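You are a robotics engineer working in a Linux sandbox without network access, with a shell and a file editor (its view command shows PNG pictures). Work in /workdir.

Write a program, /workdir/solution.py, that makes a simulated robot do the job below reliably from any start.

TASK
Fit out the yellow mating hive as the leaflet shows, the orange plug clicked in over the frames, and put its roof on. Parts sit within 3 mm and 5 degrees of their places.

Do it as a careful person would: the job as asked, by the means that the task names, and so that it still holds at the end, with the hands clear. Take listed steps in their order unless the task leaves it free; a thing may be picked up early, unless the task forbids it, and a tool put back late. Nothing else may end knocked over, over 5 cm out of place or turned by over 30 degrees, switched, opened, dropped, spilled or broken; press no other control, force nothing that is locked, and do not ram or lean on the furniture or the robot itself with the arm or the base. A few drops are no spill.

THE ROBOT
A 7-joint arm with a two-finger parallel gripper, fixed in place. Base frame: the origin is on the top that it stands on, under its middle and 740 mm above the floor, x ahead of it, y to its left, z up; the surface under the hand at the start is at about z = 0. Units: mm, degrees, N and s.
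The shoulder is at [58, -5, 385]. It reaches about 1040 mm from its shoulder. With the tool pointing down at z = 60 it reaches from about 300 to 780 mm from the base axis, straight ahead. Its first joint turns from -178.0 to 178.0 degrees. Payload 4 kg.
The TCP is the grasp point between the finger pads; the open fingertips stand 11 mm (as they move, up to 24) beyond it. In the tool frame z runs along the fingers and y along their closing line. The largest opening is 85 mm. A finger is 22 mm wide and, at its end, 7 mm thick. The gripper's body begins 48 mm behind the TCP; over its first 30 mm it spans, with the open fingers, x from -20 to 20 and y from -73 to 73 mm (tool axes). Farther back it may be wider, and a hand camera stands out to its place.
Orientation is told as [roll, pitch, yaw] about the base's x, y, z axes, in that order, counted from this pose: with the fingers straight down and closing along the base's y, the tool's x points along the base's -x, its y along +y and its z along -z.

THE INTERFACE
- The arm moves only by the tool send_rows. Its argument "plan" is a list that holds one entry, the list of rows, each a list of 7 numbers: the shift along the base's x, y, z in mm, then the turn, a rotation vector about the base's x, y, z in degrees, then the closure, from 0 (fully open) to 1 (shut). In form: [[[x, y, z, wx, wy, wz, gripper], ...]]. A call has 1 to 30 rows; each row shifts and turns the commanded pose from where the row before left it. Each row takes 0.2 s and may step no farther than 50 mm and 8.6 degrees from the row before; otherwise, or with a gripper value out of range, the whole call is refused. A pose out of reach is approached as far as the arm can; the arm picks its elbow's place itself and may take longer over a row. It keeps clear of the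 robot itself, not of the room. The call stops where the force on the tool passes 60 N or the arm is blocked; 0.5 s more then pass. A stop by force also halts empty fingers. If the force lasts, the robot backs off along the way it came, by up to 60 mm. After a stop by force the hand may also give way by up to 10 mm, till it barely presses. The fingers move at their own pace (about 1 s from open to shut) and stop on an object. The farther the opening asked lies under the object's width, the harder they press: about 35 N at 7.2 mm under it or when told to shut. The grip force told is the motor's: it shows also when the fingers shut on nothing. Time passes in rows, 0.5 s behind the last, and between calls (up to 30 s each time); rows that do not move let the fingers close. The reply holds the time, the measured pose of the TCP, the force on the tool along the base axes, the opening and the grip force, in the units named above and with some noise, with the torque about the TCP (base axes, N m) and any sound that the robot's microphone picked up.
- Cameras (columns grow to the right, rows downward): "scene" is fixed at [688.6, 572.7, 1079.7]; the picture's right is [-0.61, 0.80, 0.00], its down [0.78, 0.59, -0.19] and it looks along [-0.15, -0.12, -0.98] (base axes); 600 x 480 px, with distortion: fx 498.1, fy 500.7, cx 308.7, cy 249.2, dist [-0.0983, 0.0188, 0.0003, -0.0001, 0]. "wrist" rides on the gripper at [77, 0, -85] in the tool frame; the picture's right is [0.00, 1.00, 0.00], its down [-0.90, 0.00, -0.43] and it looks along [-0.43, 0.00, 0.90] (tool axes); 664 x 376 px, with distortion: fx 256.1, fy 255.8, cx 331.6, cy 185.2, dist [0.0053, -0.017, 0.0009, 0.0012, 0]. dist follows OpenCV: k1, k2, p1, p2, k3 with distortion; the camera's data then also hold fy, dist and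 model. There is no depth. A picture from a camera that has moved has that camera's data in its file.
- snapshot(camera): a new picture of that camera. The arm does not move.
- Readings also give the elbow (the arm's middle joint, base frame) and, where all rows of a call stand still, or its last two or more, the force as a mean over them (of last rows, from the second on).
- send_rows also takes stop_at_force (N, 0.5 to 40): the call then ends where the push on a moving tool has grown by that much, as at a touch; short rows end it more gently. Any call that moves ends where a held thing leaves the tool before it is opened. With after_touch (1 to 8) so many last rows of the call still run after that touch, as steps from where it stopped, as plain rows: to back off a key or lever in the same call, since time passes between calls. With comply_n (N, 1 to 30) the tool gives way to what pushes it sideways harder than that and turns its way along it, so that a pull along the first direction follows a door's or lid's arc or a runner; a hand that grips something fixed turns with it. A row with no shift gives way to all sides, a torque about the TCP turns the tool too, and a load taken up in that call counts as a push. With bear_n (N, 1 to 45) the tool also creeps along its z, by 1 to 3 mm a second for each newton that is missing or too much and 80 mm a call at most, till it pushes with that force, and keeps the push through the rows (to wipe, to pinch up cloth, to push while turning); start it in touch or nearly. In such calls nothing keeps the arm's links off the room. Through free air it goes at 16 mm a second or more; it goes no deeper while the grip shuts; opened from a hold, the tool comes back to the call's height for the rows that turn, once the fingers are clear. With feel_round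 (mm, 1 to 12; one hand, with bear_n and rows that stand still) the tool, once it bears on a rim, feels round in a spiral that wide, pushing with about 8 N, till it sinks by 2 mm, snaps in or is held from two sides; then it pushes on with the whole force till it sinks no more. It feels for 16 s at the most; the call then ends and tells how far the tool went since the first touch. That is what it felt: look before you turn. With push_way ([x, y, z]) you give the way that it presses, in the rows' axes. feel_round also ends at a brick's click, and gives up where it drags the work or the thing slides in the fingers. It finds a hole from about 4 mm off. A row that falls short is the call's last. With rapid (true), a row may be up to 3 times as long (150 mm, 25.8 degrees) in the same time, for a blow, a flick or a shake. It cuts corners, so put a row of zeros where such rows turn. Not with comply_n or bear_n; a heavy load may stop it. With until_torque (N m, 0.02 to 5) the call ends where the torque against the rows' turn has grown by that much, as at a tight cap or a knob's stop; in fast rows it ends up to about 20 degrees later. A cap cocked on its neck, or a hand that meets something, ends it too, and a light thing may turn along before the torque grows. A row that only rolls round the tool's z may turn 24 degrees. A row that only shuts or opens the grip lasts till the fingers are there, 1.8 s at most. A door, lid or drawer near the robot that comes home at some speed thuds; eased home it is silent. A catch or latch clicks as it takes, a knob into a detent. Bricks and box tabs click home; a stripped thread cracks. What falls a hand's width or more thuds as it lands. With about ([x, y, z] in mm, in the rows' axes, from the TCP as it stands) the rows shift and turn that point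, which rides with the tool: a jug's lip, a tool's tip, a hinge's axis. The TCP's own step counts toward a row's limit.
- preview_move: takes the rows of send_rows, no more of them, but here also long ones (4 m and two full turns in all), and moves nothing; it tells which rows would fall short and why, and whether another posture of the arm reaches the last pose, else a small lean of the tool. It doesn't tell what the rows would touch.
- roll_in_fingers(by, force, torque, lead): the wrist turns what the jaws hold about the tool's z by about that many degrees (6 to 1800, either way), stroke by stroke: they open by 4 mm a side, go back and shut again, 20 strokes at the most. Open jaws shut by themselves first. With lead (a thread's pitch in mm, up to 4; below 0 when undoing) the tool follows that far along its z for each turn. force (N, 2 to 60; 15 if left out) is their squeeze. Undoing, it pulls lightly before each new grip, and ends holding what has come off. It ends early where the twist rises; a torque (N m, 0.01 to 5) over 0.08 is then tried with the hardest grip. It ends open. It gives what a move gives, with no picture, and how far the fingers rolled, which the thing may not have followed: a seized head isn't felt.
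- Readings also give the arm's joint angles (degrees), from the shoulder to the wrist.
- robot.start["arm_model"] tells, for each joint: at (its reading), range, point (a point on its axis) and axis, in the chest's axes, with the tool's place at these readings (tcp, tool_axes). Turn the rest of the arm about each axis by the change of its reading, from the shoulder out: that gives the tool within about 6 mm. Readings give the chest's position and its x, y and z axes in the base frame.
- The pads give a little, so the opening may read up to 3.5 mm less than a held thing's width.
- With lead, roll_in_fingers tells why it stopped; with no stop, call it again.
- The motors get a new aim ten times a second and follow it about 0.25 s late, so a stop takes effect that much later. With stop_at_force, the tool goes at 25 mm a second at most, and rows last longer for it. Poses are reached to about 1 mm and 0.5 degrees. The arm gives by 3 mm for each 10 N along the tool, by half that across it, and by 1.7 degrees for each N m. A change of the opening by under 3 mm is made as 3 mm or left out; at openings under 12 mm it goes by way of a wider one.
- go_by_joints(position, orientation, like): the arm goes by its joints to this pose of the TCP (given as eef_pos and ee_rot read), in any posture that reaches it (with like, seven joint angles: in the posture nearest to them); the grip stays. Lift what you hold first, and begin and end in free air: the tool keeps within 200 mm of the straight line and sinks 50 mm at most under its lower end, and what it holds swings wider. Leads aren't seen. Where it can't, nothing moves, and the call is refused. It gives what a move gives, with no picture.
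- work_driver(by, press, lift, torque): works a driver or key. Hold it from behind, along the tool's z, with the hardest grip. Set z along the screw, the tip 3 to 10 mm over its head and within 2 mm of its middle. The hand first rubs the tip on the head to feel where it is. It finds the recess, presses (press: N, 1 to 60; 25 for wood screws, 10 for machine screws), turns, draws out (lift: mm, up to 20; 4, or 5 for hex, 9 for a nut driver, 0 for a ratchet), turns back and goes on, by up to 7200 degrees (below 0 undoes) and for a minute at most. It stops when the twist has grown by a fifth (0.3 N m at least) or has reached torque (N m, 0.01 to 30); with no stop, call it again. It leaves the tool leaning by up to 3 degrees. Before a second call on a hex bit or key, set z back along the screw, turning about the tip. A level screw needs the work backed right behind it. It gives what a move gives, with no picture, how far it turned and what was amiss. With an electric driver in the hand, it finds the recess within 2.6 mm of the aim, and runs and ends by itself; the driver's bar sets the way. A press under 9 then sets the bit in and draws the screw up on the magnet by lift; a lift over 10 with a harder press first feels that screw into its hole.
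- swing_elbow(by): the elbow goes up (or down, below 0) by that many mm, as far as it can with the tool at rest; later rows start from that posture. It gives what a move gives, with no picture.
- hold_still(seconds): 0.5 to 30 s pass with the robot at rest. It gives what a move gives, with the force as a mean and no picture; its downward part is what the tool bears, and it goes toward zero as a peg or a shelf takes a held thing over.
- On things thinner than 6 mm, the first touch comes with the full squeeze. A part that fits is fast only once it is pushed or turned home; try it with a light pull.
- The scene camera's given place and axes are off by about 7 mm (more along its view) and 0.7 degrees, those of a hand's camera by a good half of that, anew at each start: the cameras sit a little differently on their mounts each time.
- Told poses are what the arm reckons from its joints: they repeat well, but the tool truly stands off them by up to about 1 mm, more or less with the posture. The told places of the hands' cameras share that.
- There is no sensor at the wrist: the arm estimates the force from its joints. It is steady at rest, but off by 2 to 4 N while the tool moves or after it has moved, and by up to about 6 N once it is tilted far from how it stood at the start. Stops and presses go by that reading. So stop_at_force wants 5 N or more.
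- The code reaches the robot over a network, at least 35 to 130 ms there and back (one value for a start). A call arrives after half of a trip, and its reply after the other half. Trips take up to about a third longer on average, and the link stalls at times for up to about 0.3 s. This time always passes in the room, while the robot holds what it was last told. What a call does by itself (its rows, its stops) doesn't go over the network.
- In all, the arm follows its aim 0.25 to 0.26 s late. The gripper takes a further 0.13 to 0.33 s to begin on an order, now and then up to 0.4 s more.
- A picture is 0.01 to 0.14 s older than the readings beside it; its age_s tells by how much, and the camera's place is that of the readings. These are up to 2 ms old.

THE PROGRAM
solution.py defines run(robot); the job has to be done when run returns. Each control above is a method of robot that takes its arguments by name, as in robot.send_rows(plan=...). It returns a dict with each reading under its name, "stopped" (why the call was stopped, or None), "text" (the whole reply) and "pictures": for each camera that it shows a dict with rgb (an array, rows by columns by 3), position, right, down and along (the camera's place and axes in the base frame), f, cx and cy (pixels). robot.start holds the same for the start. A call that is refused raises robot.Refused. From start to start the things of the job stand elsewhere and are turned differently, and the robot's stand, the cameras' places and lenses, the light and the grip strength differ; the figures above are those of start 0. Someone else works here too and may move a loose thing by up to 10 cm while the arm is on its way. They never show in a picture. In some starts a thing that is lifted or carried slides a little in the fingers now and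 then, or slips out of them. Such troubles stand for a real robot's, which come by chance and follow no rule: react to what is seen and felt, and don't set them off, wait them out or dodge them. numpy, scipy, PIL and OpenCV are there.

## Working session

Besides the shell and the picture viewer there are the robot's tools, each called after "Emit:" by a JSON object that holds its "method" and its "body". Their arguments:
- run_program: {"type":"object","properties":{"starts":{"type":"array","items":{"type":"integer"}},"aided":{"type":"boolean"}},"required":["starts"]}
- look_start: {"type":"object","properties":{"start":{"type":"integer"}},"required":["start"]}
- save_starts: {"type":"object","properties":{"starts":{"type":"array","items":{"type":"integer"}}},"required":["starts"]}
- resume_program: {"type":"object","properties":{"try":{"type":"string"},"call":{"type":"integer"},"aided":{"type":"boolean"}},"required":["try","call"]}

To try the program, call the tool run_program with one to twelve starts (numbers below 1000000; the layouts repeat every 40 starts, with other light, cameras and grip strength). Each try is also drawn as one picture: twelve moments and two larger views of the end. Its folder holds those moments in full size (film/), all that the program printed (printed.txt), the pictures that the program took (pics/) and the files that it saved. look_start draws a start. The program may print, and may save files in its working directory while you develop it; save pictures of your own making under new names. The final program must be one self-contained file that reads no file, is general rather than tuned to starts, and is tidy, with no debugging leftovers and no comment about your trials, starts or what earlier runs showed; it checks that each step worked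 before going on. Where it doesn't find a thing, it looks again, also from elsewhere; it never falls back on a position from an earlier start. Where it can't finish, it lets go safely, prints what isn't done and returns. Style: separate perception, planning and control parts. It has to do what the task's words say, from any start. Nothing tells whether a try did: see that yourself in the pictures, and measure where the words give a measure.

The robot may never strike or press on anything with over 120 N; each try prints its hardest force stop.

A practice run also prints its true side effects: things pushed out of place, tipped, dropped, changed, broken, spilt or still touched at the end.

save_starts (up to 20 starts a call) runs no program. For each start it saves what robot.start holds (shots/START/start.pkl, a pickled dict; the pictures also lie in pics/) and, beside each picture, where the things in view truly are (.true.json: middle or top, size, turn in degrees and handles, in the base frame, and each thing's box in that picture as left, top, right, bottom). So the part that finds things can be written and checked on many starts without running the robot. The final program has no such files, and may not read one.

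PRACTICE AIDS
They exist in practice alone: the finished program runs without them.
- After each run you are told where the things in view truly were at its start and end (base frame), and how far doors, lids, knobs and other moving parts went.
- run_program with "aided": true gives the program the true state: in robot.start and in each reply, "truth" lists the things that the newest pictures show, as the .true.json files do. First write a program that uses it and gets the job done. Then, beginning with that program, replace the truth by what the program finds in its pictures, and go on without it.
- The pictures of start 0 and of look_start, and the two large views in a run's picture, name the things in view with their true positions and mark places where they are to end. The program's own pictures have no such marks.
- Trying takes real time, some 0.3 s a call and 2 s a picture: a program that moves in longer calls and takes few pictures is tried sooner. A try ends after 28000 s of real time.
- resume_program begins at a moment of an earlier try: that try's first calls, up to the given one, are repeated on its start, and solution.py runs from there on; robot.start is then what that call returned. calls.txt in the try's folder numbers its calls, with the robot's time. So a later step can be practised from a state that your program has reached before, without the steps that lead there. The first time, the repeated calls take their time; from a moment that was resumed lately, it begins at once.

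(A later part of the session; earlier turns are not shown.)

```bash
cd /workdir/dev; cat p1_geometry.py p2_models.py
```

```text
import collections
import contextlib
import functools
import itertools
import re
import warnings

import cv2
import numpy as np
from scipy.ndimage import gaussian_filter
from scipy.optimize import least_squares
from scipy.spatial.distance import cdist
from scipy.spatial.transform import Rotation

# =============================================================================
# Geometry: poses are 4 x 4 matrices, lengths are mm, angles are degrees
# =============================================================================

UP = np.array([0.0, 0.0, 1.0])


def shift(x=0.0, y=0.0, z=0.0):
    pose = np.eye(4)
    pose[:3, 3] = x, y, z
    return pose


def turn(x=0.0, y=0.0, z=0.0):
    """The turn by a rotation vector."""
    pose = np.eye(4)
    pose[:3, :3] = Rotation.from_rotvec([x, y, z], degrees=True).as_matrix()
    return pose


def inverse(pose):
    result = np.eye(4)
    result[:3, :3] = pose[:3, :3].T
    result[:3, 3] = -pose[:3, :3].T @ pose[:3, 3]
    return result


def carry(pose, points):
    return np.asarray(points, float) @ pose[:3, :3].T + pose[:3, 3]


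def rotvec(matrix):
    return Rotation.from_matrix(matrix[..., :3, :3]).as_rotvec(degrees=True)


def unit(vectors):
    return vectors / np.maximum(np.linalg.norm(vectors, axis=-1, keepdims=True), 1e-9)


def heading(vector):
    return np.degrees(np.arctan2(vector[1], vector[0]))


def apart(a, b):
    """Distance and angle between two poses."""
    chord = np.linalg.norm(a[:3, :3] - b[:3, :3]) / np.sqrt(8)
    return np.linalg.norm(a[:3, 3] - b[:3, 3]), np.degrees(2 * np.arcsin(min(chord, 1.0)))


def within(a, b, distance, angle):
    gap = apart(a, b)
    return bool(gap[0] < distance and gap[1] < angle)


def raised(pose, height, way=UP):
    return shift(*height * way) @ pose


def upright(pose):
    """The pose stood on the table."""
    return shift(*pose[:2, 3]) @ turn(z=heading(pose[:2, 0]))


def turned_about(pose, point, **rotation):
    """The pose turned about a point, in the outer axes."""
    return shift(*point) @ turn(**rotation) @ shift(*-np.asarray(point)) @ pose


def nudged(pose, step):
    """The pose shifted by step[:3] and turned by step[3:] about its own origin, in the outer axes."""
    result = turn(*step[3:]) @ pose
    result[:3, 3] = pose[:3, 3] + step[:3]
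    return result


def difference(pose, origin):
    """The step that nudges origin to pose."""
    return np.r_[pose[:3, 3] - origin[:3, 3], rotvec(pose[:3, :3] @ origin[:3, :3].T)]


def between(a, b, count):
    """Evenly spaced poses after a, up to b."""
    step = difference(b, a)
    return [nudged(a, step * (i + 1) / count) for i in range(count)]


def line(a, b, stride=40.0):
    """Poses on the straight way from a to b, no farther apart than a row may go."""
    distance, angle = apart(a, b)
    return between(a, b, int(max(distance / stride, angle / (stride / 5.5))) + 1)


def through(poses, stride=40.0):
    return [pose for a, b in zip(poses, poses[1:]) for pose in line(a, b, stride)]


TOOL_DOWN = turn(y=180)


def pose_of_reading(reading):
    pose = shift(*reading["eef_pos"])
    pose[:3, :3] = Rotation.from_euler("xyz", reading["ee_rot"], degrees=True).as_matrix()
    return pose @ TOOL_DOWN


def angles_of_pose(pose):
    with warnings.catch_warnings():
        warnings.simplefilter("ignore")
        return Rotation.from_matrix((pose @ TOOL_DOWN)[:3, :3]).as_euler("xyz", degrees=True)


# =============================================================================
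# Models: the parts of the kit and the robot's hand, as boxes and round rods
# =============================================================================

MATERIALS = ["yellow", "pine", "liner", "brown", "comb", "white", "red", "blue", "orange", "wax",
             "ply", "tin", "green", "hole", "paper", "mesh", "robot"]
YELLOW, PINE, LINER, BROWN, COMB, WHITE, RED, BLUE, ORANGE, WAX, PLY, TIN, GREEN, HOLE, PAPER, MESH, ROBOT = range(17)
BACKGROUND = -1
CORNERS = np.array(list(itertools.product((0, 1), repeat=3)))
BOX_EDGES = [(a, b) for a in range(8) for b in range(a) if np.abs(CORNERS[a] - CORNERS[b]).sum() == 1]


class Shape:
    """Boxes are (x0, x1, y0, y1, z0, z1, material); rods, along z, are (x, y, radius, z0, z1, material)."""

    def __init__(self, boxes=(), rods=()):
        self.boxes, self.rods = list(boxes), list(rods)
        bounds = self.boxes + [(x - r, x + r, y - r, y + r, z0, z1, m) for x, y, r, z0, z1, m in self.rods]
        bounds = np.array(bounds, float)
        self.low = np.minimum(bounds[:, 0:6:2], bounds[:, 1:6:2])
        self.high = np.maximum(bounds[:, 0:6:2], bounds[:, 1:6:2])
        self.material = bounds[:, 6].astype(int)
        self.centre = (self.low.min(0) + self.high.max(0)) / 2
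        self.half = self.high.max(0) - self.centre
        self.radius = np.linalg.norm(self.half)
        count = len(self.boxes)
        corners = np.where(CORNERS, self.high[:count, None], self.low[:count, None])
        self.edges = corners[:, BOX_EDGES].reshape(-1, 2, 3)
        self.skins = {}

    def cast(self, origin, rays):
        """Distance, material and face number of what each unit ray meets first."""
        count, rows = len(self.boxes), np.arange(len(rays))
        slope = 1 / np.where(np.abs(rays) < 1e-9, 1e-9, rays)
        low, high = self.low - origin, self.high - origin
        enter = np.full((len(rays), len(low)), -np.inf)
        leave, side = -enter, np.zeros(enter.shape, int)
        for axis in range(3):
            a, b = low[:, axis] * slope[:, axis, None], high[:, axis] * slope[:, axis, None]
            near, leave = np.minimum(a, b), np.minimum(leave, np.maximum(a, b))
            side[near > enter] = axis
            enter = np.maximum(enter, near)
        for i, (x, y, radius, *_) in enumerate(self.rods, count):
            offset = origin[:2] - (x, y)
            a, b = np.sum(rays[:, :2] ** 2, 1) + 1e-12, rays[:, :2] @ offset
            square = b * b - a * (offset @ offset - radius ** 2)
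            root = np.sqrt(np.maximum(square, 0))
            side[(-b - root) / a > enter[:, i] - 1e-6, i] = 0
            enter[:, i] = np.where(square > 0, np.maximum(enter[:, i], (-b - root) / a), np.inf)
            leave[:, i] = np.minimum(leave[:, i], (-b + root) / a)
        enter[(enter > leave) | (enter < 0)] = np.inf
        first = enter.argmin(1)
        axis = side[rows, first]
        level = np.where(rays[rows, axis] > 0, self.low[first, axis], self.high[first, axis])
        return enter[rows, first], self.material[first], np.round(level * 4).astype(int) * 3 + axis

    def distance(self, points):
        """Distance of each point from the shape, below 0 inside it."""
        rows = np.ascontiguousarray(points.T)
        gap = np.maximum(self.low[..., None] - rows, rows - self.high[..., None])
        for i, (x, y, radius, *_) in enumerate(self.rods, len(self.boxes)):
            gap[i, 0], gap[i, 1] = np.hypot(rows[0] - x, rows[1] - y) - radius, -radius
        return (np.sqrt(np.square(np.maximum(gap, 0)).sum(1)) + np.minimum(gap.max(1), 0)).min(0)

    def skin(self, spacing):
        """Points spread over the surface."""
        if spacing not in self.skins:
            points = []
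            for low, high in zip(self.low[:len(self.boxes)], self.high):
                axes = [np.linspace(a, b, int(np.ceil((b - a) / spacing)) + 1) for a, b in zip(low, high)]
                points.append(np.stack(np.meshgrid(*axes), -1).reshape(-1, 3))
            for x, y, radius, z0, z1, _ in self.rods:
                angle = np.linspace(0, 2 * np.pi, max(12, int(6.3 * radius / spacing)), endpoint=False)
                for z in np.linspace(z0, z1, int(np.ceil((z1 - z0) / spacing)) + 1):
                    points.append(np.c_[x + radius * np.cos(angle), y + radius * np.sin(angle), 0 * angle + z])
            points = np.unique(np.vstack(points).round(2), axis=0)
            self.skins[spacing] = points[self.distance(points) > -0.1]
        return self.skins[spacing]

    def boxes_at(self, pose):
        """The boxes at a pose whose axes lie nearly along the outer ones."""
        square = shift(*pose[:3, 3])
        square[:3, :3] = np.round(pose[:3, :3])
        corners = np.stack([carry(square, self.low), carry(square, self.high)], -1).reshape(-1, 6)
        return [(*corner, box[6]) for corner, box in zip(corners, self.boxes)]


def clearance(points, bodies, enough, table=True):
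    """The least distance from the points to the bodies and the table, counted up to `enough`."""
    rows = np.ascontiguousarray(points.T)
    low, high = rows.min(1), rows.max(1)
    least = min(low[2], enough) if table else enough
    for shape, pose in bodies:
        centre = carry(pose, shape.centre)
        gap = np.maximum(np.maximum(low - centre, centre - high), 0)
        if gap @ gap < (shape.radius + max(least, 0)) ** 2:
            local = pose[:3, :3].T @ (rows - centre[:, None])
            near = np.all(np.abs(local) < shape.half[:, None] + max(least, 0), axis=0)
            if near.any():
                least = min(least, shape.distance(local[:, near].T + shape.centre).min())
    return least


def both_sides(axis, *box):
    """A box and its mirror image across the plane normal to an axis."""
    twin = list(box)
    twin[2 * axis:2 * axis + 2] = -box[2 * axis + 1], -box[2 * axis]
    return [box, tuple(twin)]


# The hive stands on z = 0. Its frames hang at the -x end and its entrance is in the -y wall.
FLOOR, NOTCH, LEDGE, RIM, GUIDE_TOP = 12.0, 96.3, 106.8, 114.0, 52.0
FRAME_X, EXCLUDER_X, FEEDER_X, GATE_X, HOLE_X = (-85.5, -51.7, -17.9, 15.9), 41.8, 78.0, -51.8, -68.5


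def hive_shape():
    boxes = [(-121, 121, -74, 74, 0, FLOOR, LINER), (GATE_X - 40, GATE_X + 40, -104, -74, 0, FLOOR, LINER)]
    boxes += both_sides(1, -121, 121, 69, 74, FLOOR, RIM, YELLOW)
    boxes += both_sides(0, 116.4, 121, -69, 69, FLOOR, RIM, YELLOW)
    boxes += both_sides(0, 105, 116.4, -69, 69, FLOOR, LEDGE, LINER)
    boxes += both_sides(1, -105, 105, 58, 69, FLOOR, NOTCH, LINER)
    cuts = [-105] + [x + s * 8 for x in FRAME_X for s in (-1, 1)] + [EXCLUDER_X - 5, EXCLUDER_X + 5, 105]
    for x0, x1 in zip(cuts[::2], cuts[1::2]):
        boxes += both_sides(1, x0, x1, 58, 69, NOTCH, LEDGE, LINER)
    boxes += both_sides(1, 47, 51, 50, 58, FLOOR, NOTCH, LINER)
    for s in (-1, 1):
        boxes += [(GATE_X + s * 26.5, GATE_X + s * 34.5, -78.5, -74, FLOOR, GUIDE_TOP, LINER),
                  (GATE_X + s * 20, GATE_X + s * 34.5, -82.5, -78.5, FLOOR, GUIDE_TOP, LINER)]
    return Shape(boxes)


HIVE = hive_shape()
SHADOW = Shape([(-105, 105, -58, 58, FLOOR, NOTCH - 3, HOLE)])  # where it is too dark to see once parts hang there

# Frames and the excluder have their origin in the middle of the top bar's upper face.
FRAME = Shape([(-7, 7, -67, 67, -10, 0, PINE), (-5, 5, -54, 54, -86, -80, PINE), (-2, 2, -48, 48, -80, -10, COMB)]
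              + both_sides(1, -5, 5, 48, 54, -80, -10, PINE))
EXCLUDER = Shape([(-4, 4, -67, 67, -10, 0, WHITE), (-2, 2, -57, 57, -94.5, -88, WHITE)]
                 + both_sides(1, -2, 2, 50, 57, -88, -10, WHITE) + [(-1, 1, -50, 50, -88, -10, MESH)])

# The rack's origin is between its second and third slot.
RACK_FRAMES = [shift(x, 0, 94) for x in (-60, -20, 20, 60)]
RACK_EXCLUDER = shift(98, 0, 102.5)
RACK = Shape([(-80, 152, -50, 50, 0, 8, BROWN)]
             + [(x + s * gap, x + s * (gap + 4.5), -30, 30, 8, 30, BROWN) for s in (-1, 1)
                for x, gap in ((-60, 6), (-20, 6), (20, 6), (60, 6), (98, 3), (133, 2.5))])

# The gate's origin is at the foot of its back; its lug points to -y.
GATE = Shape([(-25, 25, -3, 0, 7, 80, RED), (-13, 13, -19, -3, 62, 80, RED)]
             + both_sides(0, 15.5, 25, -3, 0, 0, 7, RED) + both_sides(0, 3.5, 8.5, -3, 0, 0, 7, RED))
FEEDER = Shape([(-22, 22, -53, 53, 0, 3, BLUE), (-22, 22, -6, 6, 76, 90, BLUE)]
               + both_sides(0, 22, 25, -56, 56, 0, 90, BLUE) + both_sides(1, -22, 22, 53, 56, 0, 90, BLUE))

# The plug's origin is under its head.
PLUG = Shape(rods=[(0, 0, 13.8, 0.1, 15.8, ORANGE), (0, 0, 9.3, -5.8, 0.1, ORANGE),
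                   (0, 0, 5.3, -16, -5.8, WAX), (0, 0, 3.9, -19, -16, WAX)])
REST = Shape(rods=[(0, 0, 23, 0, 24, BROWN), (0, 0, 10.5, 23, 24.05, HOLE)])
BOARD = Shape([(-114, 114, -67, 67, 0, 6, PLY), (-6, 6, -37.7, 37.7, 6, 24, BROWN)],
              [(HOLE_X, 0, 10.3, 5, 6.05, HOLE)])
ROOF = Shape([(-130.1, 130.1, -83.1, 83.1, 38.5, 40, TIN), (-44.8, 44.8, -8.9, 8.9, 40, 62, BROWN)]
             + both_sides(0, 124, 130, -83, 83, 0, 38.5, GREEN) + both_sides(1, -124, 124, 77, 83, 0, 38.5, GREEN))

# The leaflet leans back from its foot; nothing is sought in the space under it.
LEAFLET = Shape([(-210, 210, 0, 3, 10, 307, PAPER), (-200, 200, 1, 3, 0, 10, ROBOT)])
LEAFLET_LEAN = turn(x=-31.3)
UNDER_LEAFLET = Shape([(-215, 215, 15, 200, 0, 25, ROBOT)])

# The robot's own foot, plate, column and pole, in the base frame, and the wall behind the bench.
STAND = Shape([(-93, 123, -143, 215, 62, 103, ROBOT)], [(0, 0, 115, 0, 62, ROBOT), (60, 0, 50, 103, 430, ROBOT)])
POLE = Shape(rods=[(-60, 165, 30, 103, 1200, ROBOT)])
WALL = Shape([(100, 1500, -300, -110, 0, 1500, ROBOT)])


def fingertip(width):
    """How far the fingertips stand beyond the TCP at this opening."""
    return np.sqrt(57.5 ** 2 - (width / 2 - 5.7) ** 2) - 33.0


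@functools.lru_cache(None)
def finger_shape(width):
    y, z = width / 2, fingertip(width)
    boxes = []
    for box in ((-11, 11, y, y + 7.8, z - 10, z), (-11, 11, y, y + 9.5, z - 20, z - 10),
                (-11, 11, y, y + 12, z - 30, z - 20), (-12, 12, y, y + 16, z - 38, z - 30),
                (-14, 14, y, y + 31, z - 58, z - 38), (-19.5, 19.5, y - 2, y + 14, z - 58, z - 39)):
        boxes += both_sides(1, *box, ROBOT)
    return Shape(boxes)


@functools.lru_cache(None)
def knuckle_shape(width):
    span, z = max(width / 2 + 31, 48), fingertip(width) - 58
    return Shape([(-20, 20, -span, span, -62, z, ROBOT), (-20, 20, -max(span, 64), max(span, 64), -100, -62, ROBOT)])


@functools.lru_cache(None)
def palm_shape(width):
    fittings = [(36, 70, -6, 6, -128, -94, ROBOT), (64, 101, -15, 15, -121, -80, ROBOT),
                (-64, -36, -18, 18, -128, -82, ROBOT), (38, 80, -47, 47, -172, -138, ROBOT)]
    return Shape(knuckle_shape(width).boxes + fittings, [(0, 0, 39, -140, -78, ROBOT), (0, 0, 47, -200, -140, ROBOT)])


# A place to pinch across a thing's "x", "y" or "z". The hand may slide sideways, tilt about the closing line,
# and come twisted about the thing's z, so that the closing fingers turn the thing.
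Handle = collections.namedtuple("Handle", "point closing width slides tilts twists",
                                defaults=[(0,), range(-70, 71, 5), (0,)])
ALL_ROUND = range(0, 360, 15)


class Thing:
    """A rigid body whose pose is known in the base frame, or relative to the thing that carries it.

    `marks` are the materials by which it is spotted, `rests` the ways in which it can lie on the table,
    `period` is the turn about its z that leaves it the same, and `handles` tell where it is best pinched.
    The `spares` are handles by which it can be got out of an awkward place.
    """

    def __init__(self, name, shape, marks=(), rests=(np.eye(4),), period=360, handles=(), spares=()):
        self.name, self.shape, self.marks, self.period = name, shape, marks, period
        self.handles, self.spares = tuple(handles), tuple(spares)
        self.rests = [shift(z=-carry(rest, shape.skin(6))[:, 2].min()) @ rest for rest in rests]
        self.twins = [np.eye(4)] + [turn(z=180)] * (period < 360)
        self.attitudes = np.array([rest @ twin for rest in self.rests
                                   for twin in self.twins[:1 if abs(rest[2, 2]) > 0.999 else 2]])
        self.carrier, self.local = None, None
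        self.seat = None  # its slot in its carrier
        self.sure = False  # whether a close picture has shown it where it is
        self.last = None  # where it was before it was lost
        self.astray = False  # whether it may lie anyhow, after it has been lost
        self.hints = []  # poses near which it may have come to lie

    @property
    def known(self):
        return self.local is not None and (self.carrier is None or self.carrier.known)

    @property
    def pose(self):
        return self.local if self.carrier is None else self.carrier.pose @ self.local

    @pose.setter
    def pose(self, pose):
        self.local, self.last = pose if self.carrier is None else inverse(self.carrier.pose) @ pose, None

    @property
    def centre(self):
        return carry(self.pose, self.shape.centre)

    def ride(self, carrier, seat=None):
        pose = self.pose
        self.carrier, self.seat = carrier, seat
        self.pose = pose

    def rides(self, other):
        return self.carrier is not None and (self.carrier is other or self.carrier.rides(other))

    def swap(self, other):
        """Change places with a thing that looks the same."""
        self.__dict__, other.__dict__ = dict(vars(other), name=self.name), dict(vars(self), name=other.name)

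    def lose(self):
        self.hints, self.astray = self.hints + [self.pose], True
        self.last, self.carrier, self.local, self.seat, self.sure = self.pose, None, None, None, False

    def doubt(self):
        """Note that the thing is not where it was thought to be; one that was not on the table may be anywhere."""
        self.sure = False
        if self.known and (self.carrier is not None or self.levelled(self.pose) is None):
            self.lose()

    def squared(self, pose):
        """A round thing's pose, named so that its y lies level, across the line from the robot if it stands upright."""
        across = np.cross(UP, pose[:3, 2] if abs(pose[2, 2]) < 0.97 else pose[:3, 3])
        return pose if self.period else pose @ turn(z=heading(across @ pose[:3, :3]) - 90)

    def offset(self, a, b):
        """Distance of the middle and angle between two poses of the thing, up to its symmetry."""
        distance = np.linalg.norm(carry(a, self.shape.centre) - carry(b, self.shape.centre))
        if self.period == 0:
            return distance, np.degrees(np.arccos(np.clip(a[:3, 2] @ b[:3, 2], -1, 1)))
        return distance, min(apart(a @ twin, b)[1] for twin in self.twins)

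    def levelled(self, pose):
        """The nearest pose in which the thing rests on the table, or None if this one is far from any."""
        middle = carry(pose, self.shape.centre)
        for rest, twin in itertools.product(self.rests, self.twins):
            up, height = (rest @ twin)[2, :3], carry(rest, self.shape.centre)[2]
            if self.period == 0:
                up = np.r_[unit(pose[2, :2]) * np.hypot(*up[:2]), up[2]]
            tilt = np.degrees(np.cross(pose[:3, :3] @ up, UP))
            if up @ pose[2, :3] > 0.998 and abs(middle[2] - height) < 3:
                return nudged(pose @ shift(*self.shape.centre), np.r_[0, 0, height - middle[2], tilt]) @ shift(
                    *-self.shape.centre)
        return None
```

```bash
cd /workdir/dev; sed -n 265,366p p3_vision.py; cat hook.py; cat rv.py | head -40; ls ../runs/027_start51 | head -80 | tr '\n' ' '
```

```text
def search(view, shape, poses, others, span, gap=3.0, axes=((1, 0, 0), (0, 1, 0))):
    """Slide each pose by up to `span` along two axes; the best (score, pose) of each, best first."""
    results, axes = [], np.array(axes, float)
    for pose in poses:
        scale = view.scale(carry(pose, shape.centre))
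        spacing = np.clip(shape.radius * scale / 14, 2.5, 12)
        outline = Outline(view, shape, pose, others, spacing, gap)
        rows = np.flatnonzero(outline.border)
        if len(rows) < 8:
            continue
        count = int(min(span * scale / (0.7 * gap), 20)) + 1
        grid = np.stack(np.meshgrid(*[np.linspace(-span, span, 2 * count + 1)] * 2), -1).reshape(-1, 2)
        world = carry(pose, outline.points[rows])
        motion = np.stack([view.project(world + axis) - outline.uv[rows] for axis in axes], 1)
        uv = outline.uv[rows, None] + grid @ motion
        inside, outside = (uv + side * gap * outline.normal[rows, None] for side in (-1, 1))
        inner, outer = outline.inner[rows], outline.outer[rows]
        score = view.suits(inner, inside) - 0.7 * view.suits(inner, outside)
        known = np.isin(outer, list(COLOURS))[:, None]
        score = np.where(known, (score + view.suits(outer, outside) - 0.7 * view.suits(outer, inside)) / 2, score)
        score = (score * view.shows(uv, 0)).sum(0) / (len(rows) + 0.3 * outline.hidden + 4)
        results.append((score.max(), shift(*(grid[score.argmax()] @ axes)) @ pose))
    return sorted(results, key=lambda result: -result[0])


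class Unknown:
    """A pose to be fitted: it may leave `start` by steps of size `sigma` along and about the axes of `pivot`."""

    def __init__(self, shape, start, pivot, sigma, others):
        self.shape, self.start, self.pivot, self.others = shape, start, pivot, others
        self.sigma, self.error = np.array(sigma, float), np.zeros(6)

    @property
    def pose(self):
        return self.pivot @ shift(*self.error[:3]) @ turn(*self.error[3:]) @ inverse(self.pivot) @ self.start


def fit(views, unknowns, reaches=(4, 3, 2, 1.5, 1.5), calibrate=False):
    """Move the unknown poses, and with `calibrate` the cameras too, until model edges lie on picture edges."""
    blocks = [(unknown.error, unknown.sigma) for unknown in unknowns]
    cameras = list({view.camera: 0 for view in views if calibrate})
    blocks += [(camera.error, camera.sigma) for camera in cameras]
    column = {id(error): 6 * i for i, (error, _) in enumerate(blocks)}
    pairs = list(itertools.product(views, unknowns))
    prior = np.concatenate([sigma for _, sigma in blocks] + [np.full(len(pairs), SWELL)]) ** -2.0
    for reach in reaches:
        jacobians, offsets, weights = [], [], []
        for number, (view, unknown) in enumerate(pairs):
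            outline = Outline(view, unknown.shape, unknown.pose, unknown.others + view.robot,
                              np.clip(unknown.shape.radius * view.scale(unknown.pose[:3, 3]) / 20, 2.5, 6))
            if len(outline.uv) < 6:
                continue
            offset, merit = outline.match(view, reach)
            world = carry(unknown.pose, outline.points)
            pull = np.stack([np.sum((view.project(world + 0.1 * axis) - outline.uv) * outline.normal, 1) / 0.1
                             for axis in np.eye(3)], 1)
            jacobian = np.zeros((len(world), len(prior)))
            jacobian[:, 6 * len(blocks) + number] = outline.silhouette
            pivot = unknown.pivot @ shift(*unknown.error[:3])
            for error, frame, sign in ((unknown.error, pivot, 1), (view.camera.error, view.pose, -1)):
                if id(error) in column:
                    moment = np.radians(np.cross(world - frame[:3, 3], pull))
                    start = column[id(error)]
                    jacobian[:, start:start + 6] = sign * np.hstack([pull @ frame[:3, :3], moment @ frame[:3, :3]])
            jacobians.append(jacobian)
            offsets.append(offset)
            weights.append(np.minimum(merit / 0.4, 1) ** 2 * np.where(outline.clean, 1.0, 0.3))
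        if not jacobians:
            return
        jacobian, offset, weight = np.vstack(jacobians), np.concatenate(offsets), np.concatenate(weights)
        state, step = np.concatenate([error for error, _ in blocks] + [np.zeros(len(pairs))]), np.zeros(len(prior))
        for tolerance in reach * np.array([0.8, 0.5, 0.35, 0.3]):
            weighted = jacobian.T * (2 * weight / (1 + ((offset - jacobian @ step) / tolerance) ** 2) ** 2)
            step = np.linalg.solve(weighted @ jacobian + np.diag(prior), weighted @ offset - prior * state)
        for i, (error, _) in enumerate(blocks):
            error += step[6 * i:6 * i + 6]
        for camera in cameras:
            camera.correct()


def reconcile(views, sightings, unknown):
    """Find the cameras' errors and the one pose that explain the poses in which a shape seems to stand."""
    cameras = list(dict.fromkeys(view.camera for view in views))
    points, sigma = unknown.shape.skin(40), np.array([owner.sigma for owner in [unknown] + cameras])
    seen = [view.project(carry(pose, points)) for view, pose in zip(views, sightings)]

    def residuals(scaled):
        for owner, error in zip([unknown] + cameras, scaled.reshape(-1, 6) * sigma):
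            owner.error[:] = error
        for camera in cameras:
            camera.correct()
        misses = [(view.project(carry(unknown.pose, points)) - uv)[view.shows(uv)] for view, uv in zip(views, seen)]
        return np.r_[np.vstack(misses).ravel() / 2, scaled]
    residuals(least_squares(residuals, np.zeros(sigma.size), loss="soft_l1").x)


# =============================================================================
# Perception: the search for a part that has fallen and may lie in any pose
# =============================================================================

class Chart:


# ---- development hook ----
import time as _time, pickle as _pickle, base64 as _b64, traceback as _tb, zlib as _zlib
np.set_printoptions(precision=1, suppress=True, linewidth=200)
_S = dict(calls=0, w=None, truth=[], shots=0, depth=0, f=None)
def _log(*a, show=False):
    w = _S['w']; s = ' '.join([f"[{_S['calls']:3d} {w.control.reading['time'] if w else 0:4.0f}s]"] + [str(x) for x in a])
    if _S['f'] is None: _S['f'] = open('log.txt', 'w')
    print(s, file=_S['f'], flush=True)
    if show: print(s, flush=True)
class _Robot:
    def __init__(s, r): s.r, s.start, s.Refused = r, r.start, r.Refused
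    def __getattr__(s, n):
        f = getattr(s.r, n)
        def g(**k):
            try: out = f(**k)
            except s.Refused as e: _log('   REFUSED', n, e, {a: np.round(b).tolist() for a, b in k.items() if a != 'plan'}, _S['w'].control.posture, _S['w'].control.pose[:3, 3]); raise
            _S['calls'] += 1
            if out.get('truth'): _S['truth'] = out['truth']
            if n == 'snapshot':
                w = _S['w']; _S['shots'] += 1
                if SAVE: _pickle.dump(dict(cam=k['camera'], pic=out['pictures'][k['camera']], reading={a: b for a, b in w.control.reading.items() if a not in ('pictures',)}, state=_state(w, w.held is None and any(t.last is not None for t in w.kit.things)), truth=out.get('truth')), open(f"v{_S['calls']:03d}.pkl", 'wb'))
            else:
                extra = [l for l in out['text'].splitlines() if not l.startswith('stopped') and any(x in l.lower() for x in ('sound', 'heard', 'short', 'reach', 'click', 'thud', 'slid', 'left the'))]
                if out.get('stopped') or extra: _log('   !', n, {a: b for a, b in k.items() if a != 'plan'}, (out.get('stopped') or '').split(';')[0].replace('the force on the tool changed by as much as was asked','touch'), extra, 'F', out['force'], 'z', out['eef_pos'][2])
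                elif n == 'go_by_joints': _log('   swing', np.array(out['joint angles']) - k['like'])
            return out
        return g
def _state(w, pal=True):
    k = w.kit; allt = k.things + [k.hand]
    return dict(pal={n: _zlib.compress(c.palette.astype(np.float16).tobytes(), 1) for n, c in w.control.cameras.items() if pal}, things=[(t.local, None if t.carrier is None else allt.index(t.carrier), t.sure, t.last) for t in allt], bench=k.bench,
                cams={n: (c.error.copy(), list(c.greys), c.calibrated) for n, c in w.control.cameras.items()}, closure=w.control.closure,
                astray=[t.astray for t in allt], seats=[t.seat for t in allt], hints={i: t.hints for i, t in enumerate(allt)}, held=w.held and allt.index(w.held), model=_S['model'], calls=_S['calls'],
                clicked=w.control.clicked, width=w.plan and w.plan.grip.width, home=w.home)
def _restore(w, s):
    k = w.kit; allt = k.things + [k.hand]
    for t, (l, c, su, la) in zip(k.things, s['things']): t.local, t.carrier, t.sure, t.last = l, None if c is None else allt[c], su, la
    for n, p in s.get('pal', {}).items(): c = w.control.cameras[n]; c.palette[:] = np.frombuffer(_zlib.decompress(p), np.float16).reshape(c.palette.shape)
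    for t, x in zip(allt, s.get('astray', ())): t.astray = x
    for t, x in zip(allt, s.get('seats', [t.seat if t.carrier is k.rack else None for t in allt])): t.seat = x
    w.control.clicked = s.get('clicked', False); k.bench = s['bench']; w.control.closure = s['closure']; _S['calls'] = s['calls']
    for n, (e, g, c) in s['cams'].items(): m = w.control.cameras[n]; m.error[:] = e; m.greys = g; m.calibrated = c; m.correct()
    w.home = s.get('home', w.home); [setattr(allt[i], 'hints', p) for i, p in s['hints'].items()]; w.held = None if s['held'] is None else allt[s['held']]
def _wrap(cls, name, show, quiet=False):
    f = getattr(cls, name)
    def g(self, *a, **k):
        t = _time.process_time(); pre = show(self, a, None, None); _S['depth'] += quiet
        try: r = f(self, *a, **k)
        finally: _S['depth'] -= quiet
        m = show(self, a, r, pre or 0)
        if m and not _S['depth']: _log(f'  {name}', m, f'({_time.process_time() - t:.1f}s)' if _time.process_time() - t > 1.5 else '')
        return r
    setattr(cls, name, g)
def _rel(P, Q): return np.r_[(inverse(Q) @ P)[:3, 3], rotvec(inverse(Q) @ P)]
def _err(t):
    c = [np.array(x['centre']) - t.centre for x in _S['truth'] if x['name'].split()[-1] in t.name.split() and ('rest' in t.name) == ('rest' in x['name'])] if t.known else []
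    return f' TRUE{min(c, key=np.linalg.norm)}' if c else ''
def _plan(s, a, r, pre):
    if pre is None: return
    if r is None: return a[0].name + ' None'
    T = r.start @ r.grip.tool; U = r.place.pose @ r.grip.tool
    return f"{a[0].name} cost {r.cost:.1f} w{r.grip.width} gc{r.grip.cost:.1f} tw{r.grip.twist} open {r.taking.opening}/{r.leaving.opening} way {r.taking.way} tilt {np.degrees(np.arccos(-T[2,2])):.0f}->{np.degrees(np.arccos(-U[2,2])):.0f} entry {r.place.entry} {'' if r.onward else 'SWING'}"
def _gauge(s, a, r, pre):
    if pre is None: return [a[1].pose]
    return f"{a[1].name} {r} pick {s.debug[2].argmax()} sh {s.debug[0][s.debug[2].argmax()].share:.2f} dpart {_rel(a[1].pose, pre[0])} in hive {_rel(a[1].pose, s.hive.pose) if s.hive.known else ''}" + _err(a[1])
def _track(s, a, r, pre):
    if pre is None: _S['fit'] = NO_FIT; return [a[1].pose]
    d = a[1].offset(a[1].pose, pre[0]); t = a[1]
    if a[0].tool is not None or r is False or d[0] > 3: return f"{t.name} {'W' if a[0].tool is not None else 'S'} {r} sh {_S['fit'].share:.2f} n {_S['fit'].count} moved {d[0]:.1f} {d[1]:.1f}" + (f' local {_rel(t.pose, t.carrier.pose)}' if t.carrier else '') + _err(t)
def _refit(s, a, r, pre):
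    if pre is not None: _S['fit'] = r
def _find(s, a, r, pre):
    if pre is None: return
    return f"{a[1].name} {'W' if a[0].tool is not None else 'S'} sh {r.share:.2f} n {r.count} " + ('NONE' if r.pose is None else str(carry(r.pose, a[1].shape.centre)))
def _hooks():
    _wrap(Planner, 'stage', lambda s, a, r, pre: _plan(s, [a[0].thing], r, pre), True); _wrap(Planner, 'clear_away', _plan, True); _wrap(Planner, 'rake', lambda s, a, r, pre: pre is not None and str(r and (r[0][:3, 3], r[1][:3, 3])), True); _wrap(Planner, 'plan', _plan); _wrap(Planner, 'shunt', lambda s, a, r, pre: pre is not None and (r and f'{r.cost:.1f} {_rel(r.place.pose, r.start)} at {r.grip.pinch}' or 'None'), True); _wrap(Kit, 'gauge', _gauge, True); _wrap(Kit, 'track', _track, True); _wrap(Kit, 'refit', _refit); _wrap(Kit, 'remeasure', _refit); _wrap(Kit, 'find', _find)
    def _seek(s, a, r, pre):
        if pre is None: return
        f = r; t = a[1]
        if f.pose is None: return t.name + ' none'
        c = carry(f.pose, t.shape.centre); e = [np.array(x['centre']) - c for x in _S['truth'] if x['name'].split()[-1] in t.name.split() and 'rest' not in x['name']]
        return f"{t.name} sh {f.share:.2f} n {f.count} at {c} up {f.pose[2, :3].round(2).tolist()}" + (f' TRUE{min(e, key=np.linalg.norm)}' if e else '')
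    _wrap(Kit, 'seek', _seek, True); _wrap(Kit, 'sight_hive', lambda s, a, r, pre: pre is not None and f'{r.share:.2f}', True)
    doubt = Thing.doubt
    def d(self): _log(' > doubt', self.name); doubt(self)
    Thing.doubt = d
    _wrap(Control, 'feel', lambda s, a, r, pre: pre is not None and not r and apart(s.pose, a[0][-1])[0] > 2.5 and f'off {difference(s.pose, a[0][-1])} slack {s.arm.slack(a[0][-1]):.0f}')
    _wrap(Control, 'set_opening', lambda s, a, r, pre: pre is not None and a[0] == 0 and f"width {s.opening} F {s.reading['force']}")
    _wrap(Kit, 'calibrate', lambda s, a, r, pre: pre is not None and str(r) + ' '.join(str(c.error.round(2).tolist()) for c in {v.camera: 0 for v in a[0]}))
    for n in ('hunt', 'free', 'examine', 'inspect', 'pinch', 'shunt', 'lay_down', 'insert', 'verify'):
        def wrap(n, f):
            def g(self, *a):
                x = getattr(a[0], 'thing', a[0]); _log(' >', n, getattr(x, 'name', ''), show=n in ('hunt', 'shunt', 'free')); return f(self, *a)
            return g
        setattr(Worker, n, wrap(n, getattr(Worker, n)))
    regain = Worker.regain
    def g(self, trouble):
        _log('TROUBLE', trouble, show=True); regain(self, trouble)
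        _pickle.dump(_state(self), open(f"s_{_S['calls']:03d}.pkl", 'wb'))
    Worker.regain = g
_hooks()
_real_run = run
def run(robot):
    st = _pickle.loads(_b64.b64decode(STATE)) if STATE else None
    r = _Robot(robot); r.start = dict(robot.start)
    if st: r.start['arm_model'] = st['model']
    if 'eef_pos' not in r.start: r.start.update(robot.send_rows(plan=[[[0]*6+[st['closure']]]]))
    _S.update(model=r.start['arm_model'], calls=0, w=None, f=None, shots=0, truth=[])
    init, steps = Worker.__init__, Worker.steps
    def __init__(self, rb):
        init(self, rb); _S['w'] = self
        if st: _restore(self, st)
    def wrapped(self):
        def step(name, f):
            def g():
                _pickle.dump(_state(self), open(f"s_{name.replace(' ', '')}.pkl", 'wb')); _log('==', name, f'cpu {_time.process_time():.0f}')
                return f()
            return name, g
        all_ = [step(n, f) for n, f in steps(self)]; names = [n.replace(' ', '') for n, _ in all_]
        if ONLY and ONLY[-1].endswith('+'): return all_[names.index(ONLY[0][:-1]):]
        return [s for s, n in zip(all_, names) if not ONLY or n in ONLY]
    Worker.__init__, Worker.steps = __init__, wrapped
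    try:
        if 'experiment' in globals(): experiment(Worker(r))
        else: _real_run(r)
    except Exception: _log(_tb.format_exc()[-1200:], show=True)
    finally: Worker.__init__, Worker.steps = init, steps
    _pickle.dump(_state(_S['w']), open('s_end.pkl', 'wb')); _log('END', f"cpu {_time.process_time():.0f} shots {_S['shots']}", show=True)
# replay helpers: saved snapshots of a try
from tv import *
import os,zlib
def rundir(n):
    a=str(n).split('.'); return glob.glob(f'/workdir/runs/{int(a[0]):03d}_start'+(a[1] if len(a)>1 else '*'))[0]
class FakeRobot:
    def __init__(s,r): s.start=r
def load(n,call,after=False):
    d=rundir(n); r=pickle.load(open(f'{d}/v{int(call):03d}.pkl','rb')); s=r['state']
    if after:
        later=sorted(f for f in glob.glob(d+'/v*.pkl') if int(f[-7:-4])>int(call))
        s2=pickle.load(open(later[0],'rb'))['state'] if later else pickle.load(open(d+'/s_end.pkl','rb'))
        s=s2
    w=Worker(FakeRobot(dict(r['reading'],arm_model=s['model']))); restore(w,s)
    v=w.control.view(r['cam'],r['pic']); v.rgb=r['pic']['rgb']; v.truth=r.get('truth'); return w,v
def restore(w,s):
    k=w.kit; allt=k.things+[k.hand]
    if len(s['things'])<len(k.things): allt=k.things[:len(s['things'])]+[k.hand]
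    for t,(l,c,*m) in zip(k.things,s['things']): t.local,t.carrier=l,None if c is None else allt[c]; t.sure,t.last=m or (True,None)
    k.bench=s['bench']
    for t,x in zip(k.things,s.get('seats',[t.seat if t.carrier is k.rack else None for t in k.things])): t.seat=x
    for n,(e,g,*c) in s['cams'].items(): m=w.control.cameras[n]; m.error[:]=e; m.greys=g; m.calibrated=c[0] if c else e.any(); m.correct()
    [setattr(allt[i],'hints',p) for i,p in s.get('hints',{}).items()]; [w.control.cameras[n].palette.__setitem__(slice(None),np.frombuffer(zlib.decompress(p),np.float16).reshape((-1,)+SHADES)) for n,p in s.get('pal',{}).items()]; w.held=None if s['held'] is None else allt[s['held']]
def thing_of(k,name): return k.frames[int(name[-1])-1] if name[-1].isdigit() else getattr(k,name)
def where(t): return t.centre if t.known else carry(t.last,t.shape.centre)
def crop(v,im,point,half,s):
    u=(v.project(np.array(point,float))+.5)*s; h=int(half*s); im=np.pad(im,((h,h),(h,h),(0,0)))
    a,b=np.clip(u.astype(int),0,np.array(im.shape[1::-1])-2*h); return im[b:b+2*h,a:a+2*h]
def save(ims,cols,name='a.png'):
    h=max(i.shape[0] for i in ims); w=max(i.shape[1] for i in ims)
    ims=[np.pad(i,((0,h-i.shape[0]),(0,w-i.shape[1]),(0,0))) for i in ims]
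    while len(ims)%cols: ims.append(np.zeros_like(ims[0]))
    cv2.imwrite('/workdir/view/'+name,np.vstack([np.hstack(ims[i:i+cols]) for i in range(0,len(ims),cols)]))
if __name__=='__main__':
    # rv.py run scale cols thing|- half calls...   (suffix a: state after, r: raw)
    n,s,cols,name,half=sys.argv[1],float(sys.argv[2]),int(sys.argv[3]),sys.argv[4],int(sys.argv[5]); ims=[]
    for c in sys.argv[6:]:
        if ':' in c: n,c=c.split(':')
        w,v=load(n,c.rstrip('argt'),'a' in c)
        if 'g' in c: print(c,w.kit.gauge(v,w.held),w.held.local[:3,3])
calls.txt film film.png log.txt pics printed.txt s_557.pkl s_checkoftheinside.pkl s_crownboard.pkl s_end.pkl s_excluder.pkl s_feeder.pkl s_frame1.pkl s_frame2.pkl s_frame3.pkl s_frame4.pkl s_gate.pkl s_plug.pkl s_roof.pkl s_survey.pkl solution.py v002.pkl v006.pkl v009.pkl v012.pkl v014.pkl v016.pkl v020.pkl v026.pkl v028.pkl v032.pkl v035.pkl v039.pkl v044.pkl v059.pkl v068.pkl v071.pkl v075.pkl v092.pkl v098.pkl v105.pkl v109.pkl v111.pkl v117.pkl v135.pkl v141.pkl v148.pkl v152.pkl v154.pkl v159.pkl v161.pkl v166.pkl v183.pkl v189.pkl v196.pkl v200.pkl v202.pkl v206.pkl v223.pkl v229.pkl v236.pkl v240.pkl v242.pkl v246.pkl v263.pkl v269.pkl v276.pkl v280.pkl v282.pkl v286.pkl v303.pkl v309.pkl v316.pkl v320.pkl v322.pkl v327.pkl v344.pkl v350.pkl v357.pkl v361.pkl 
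```

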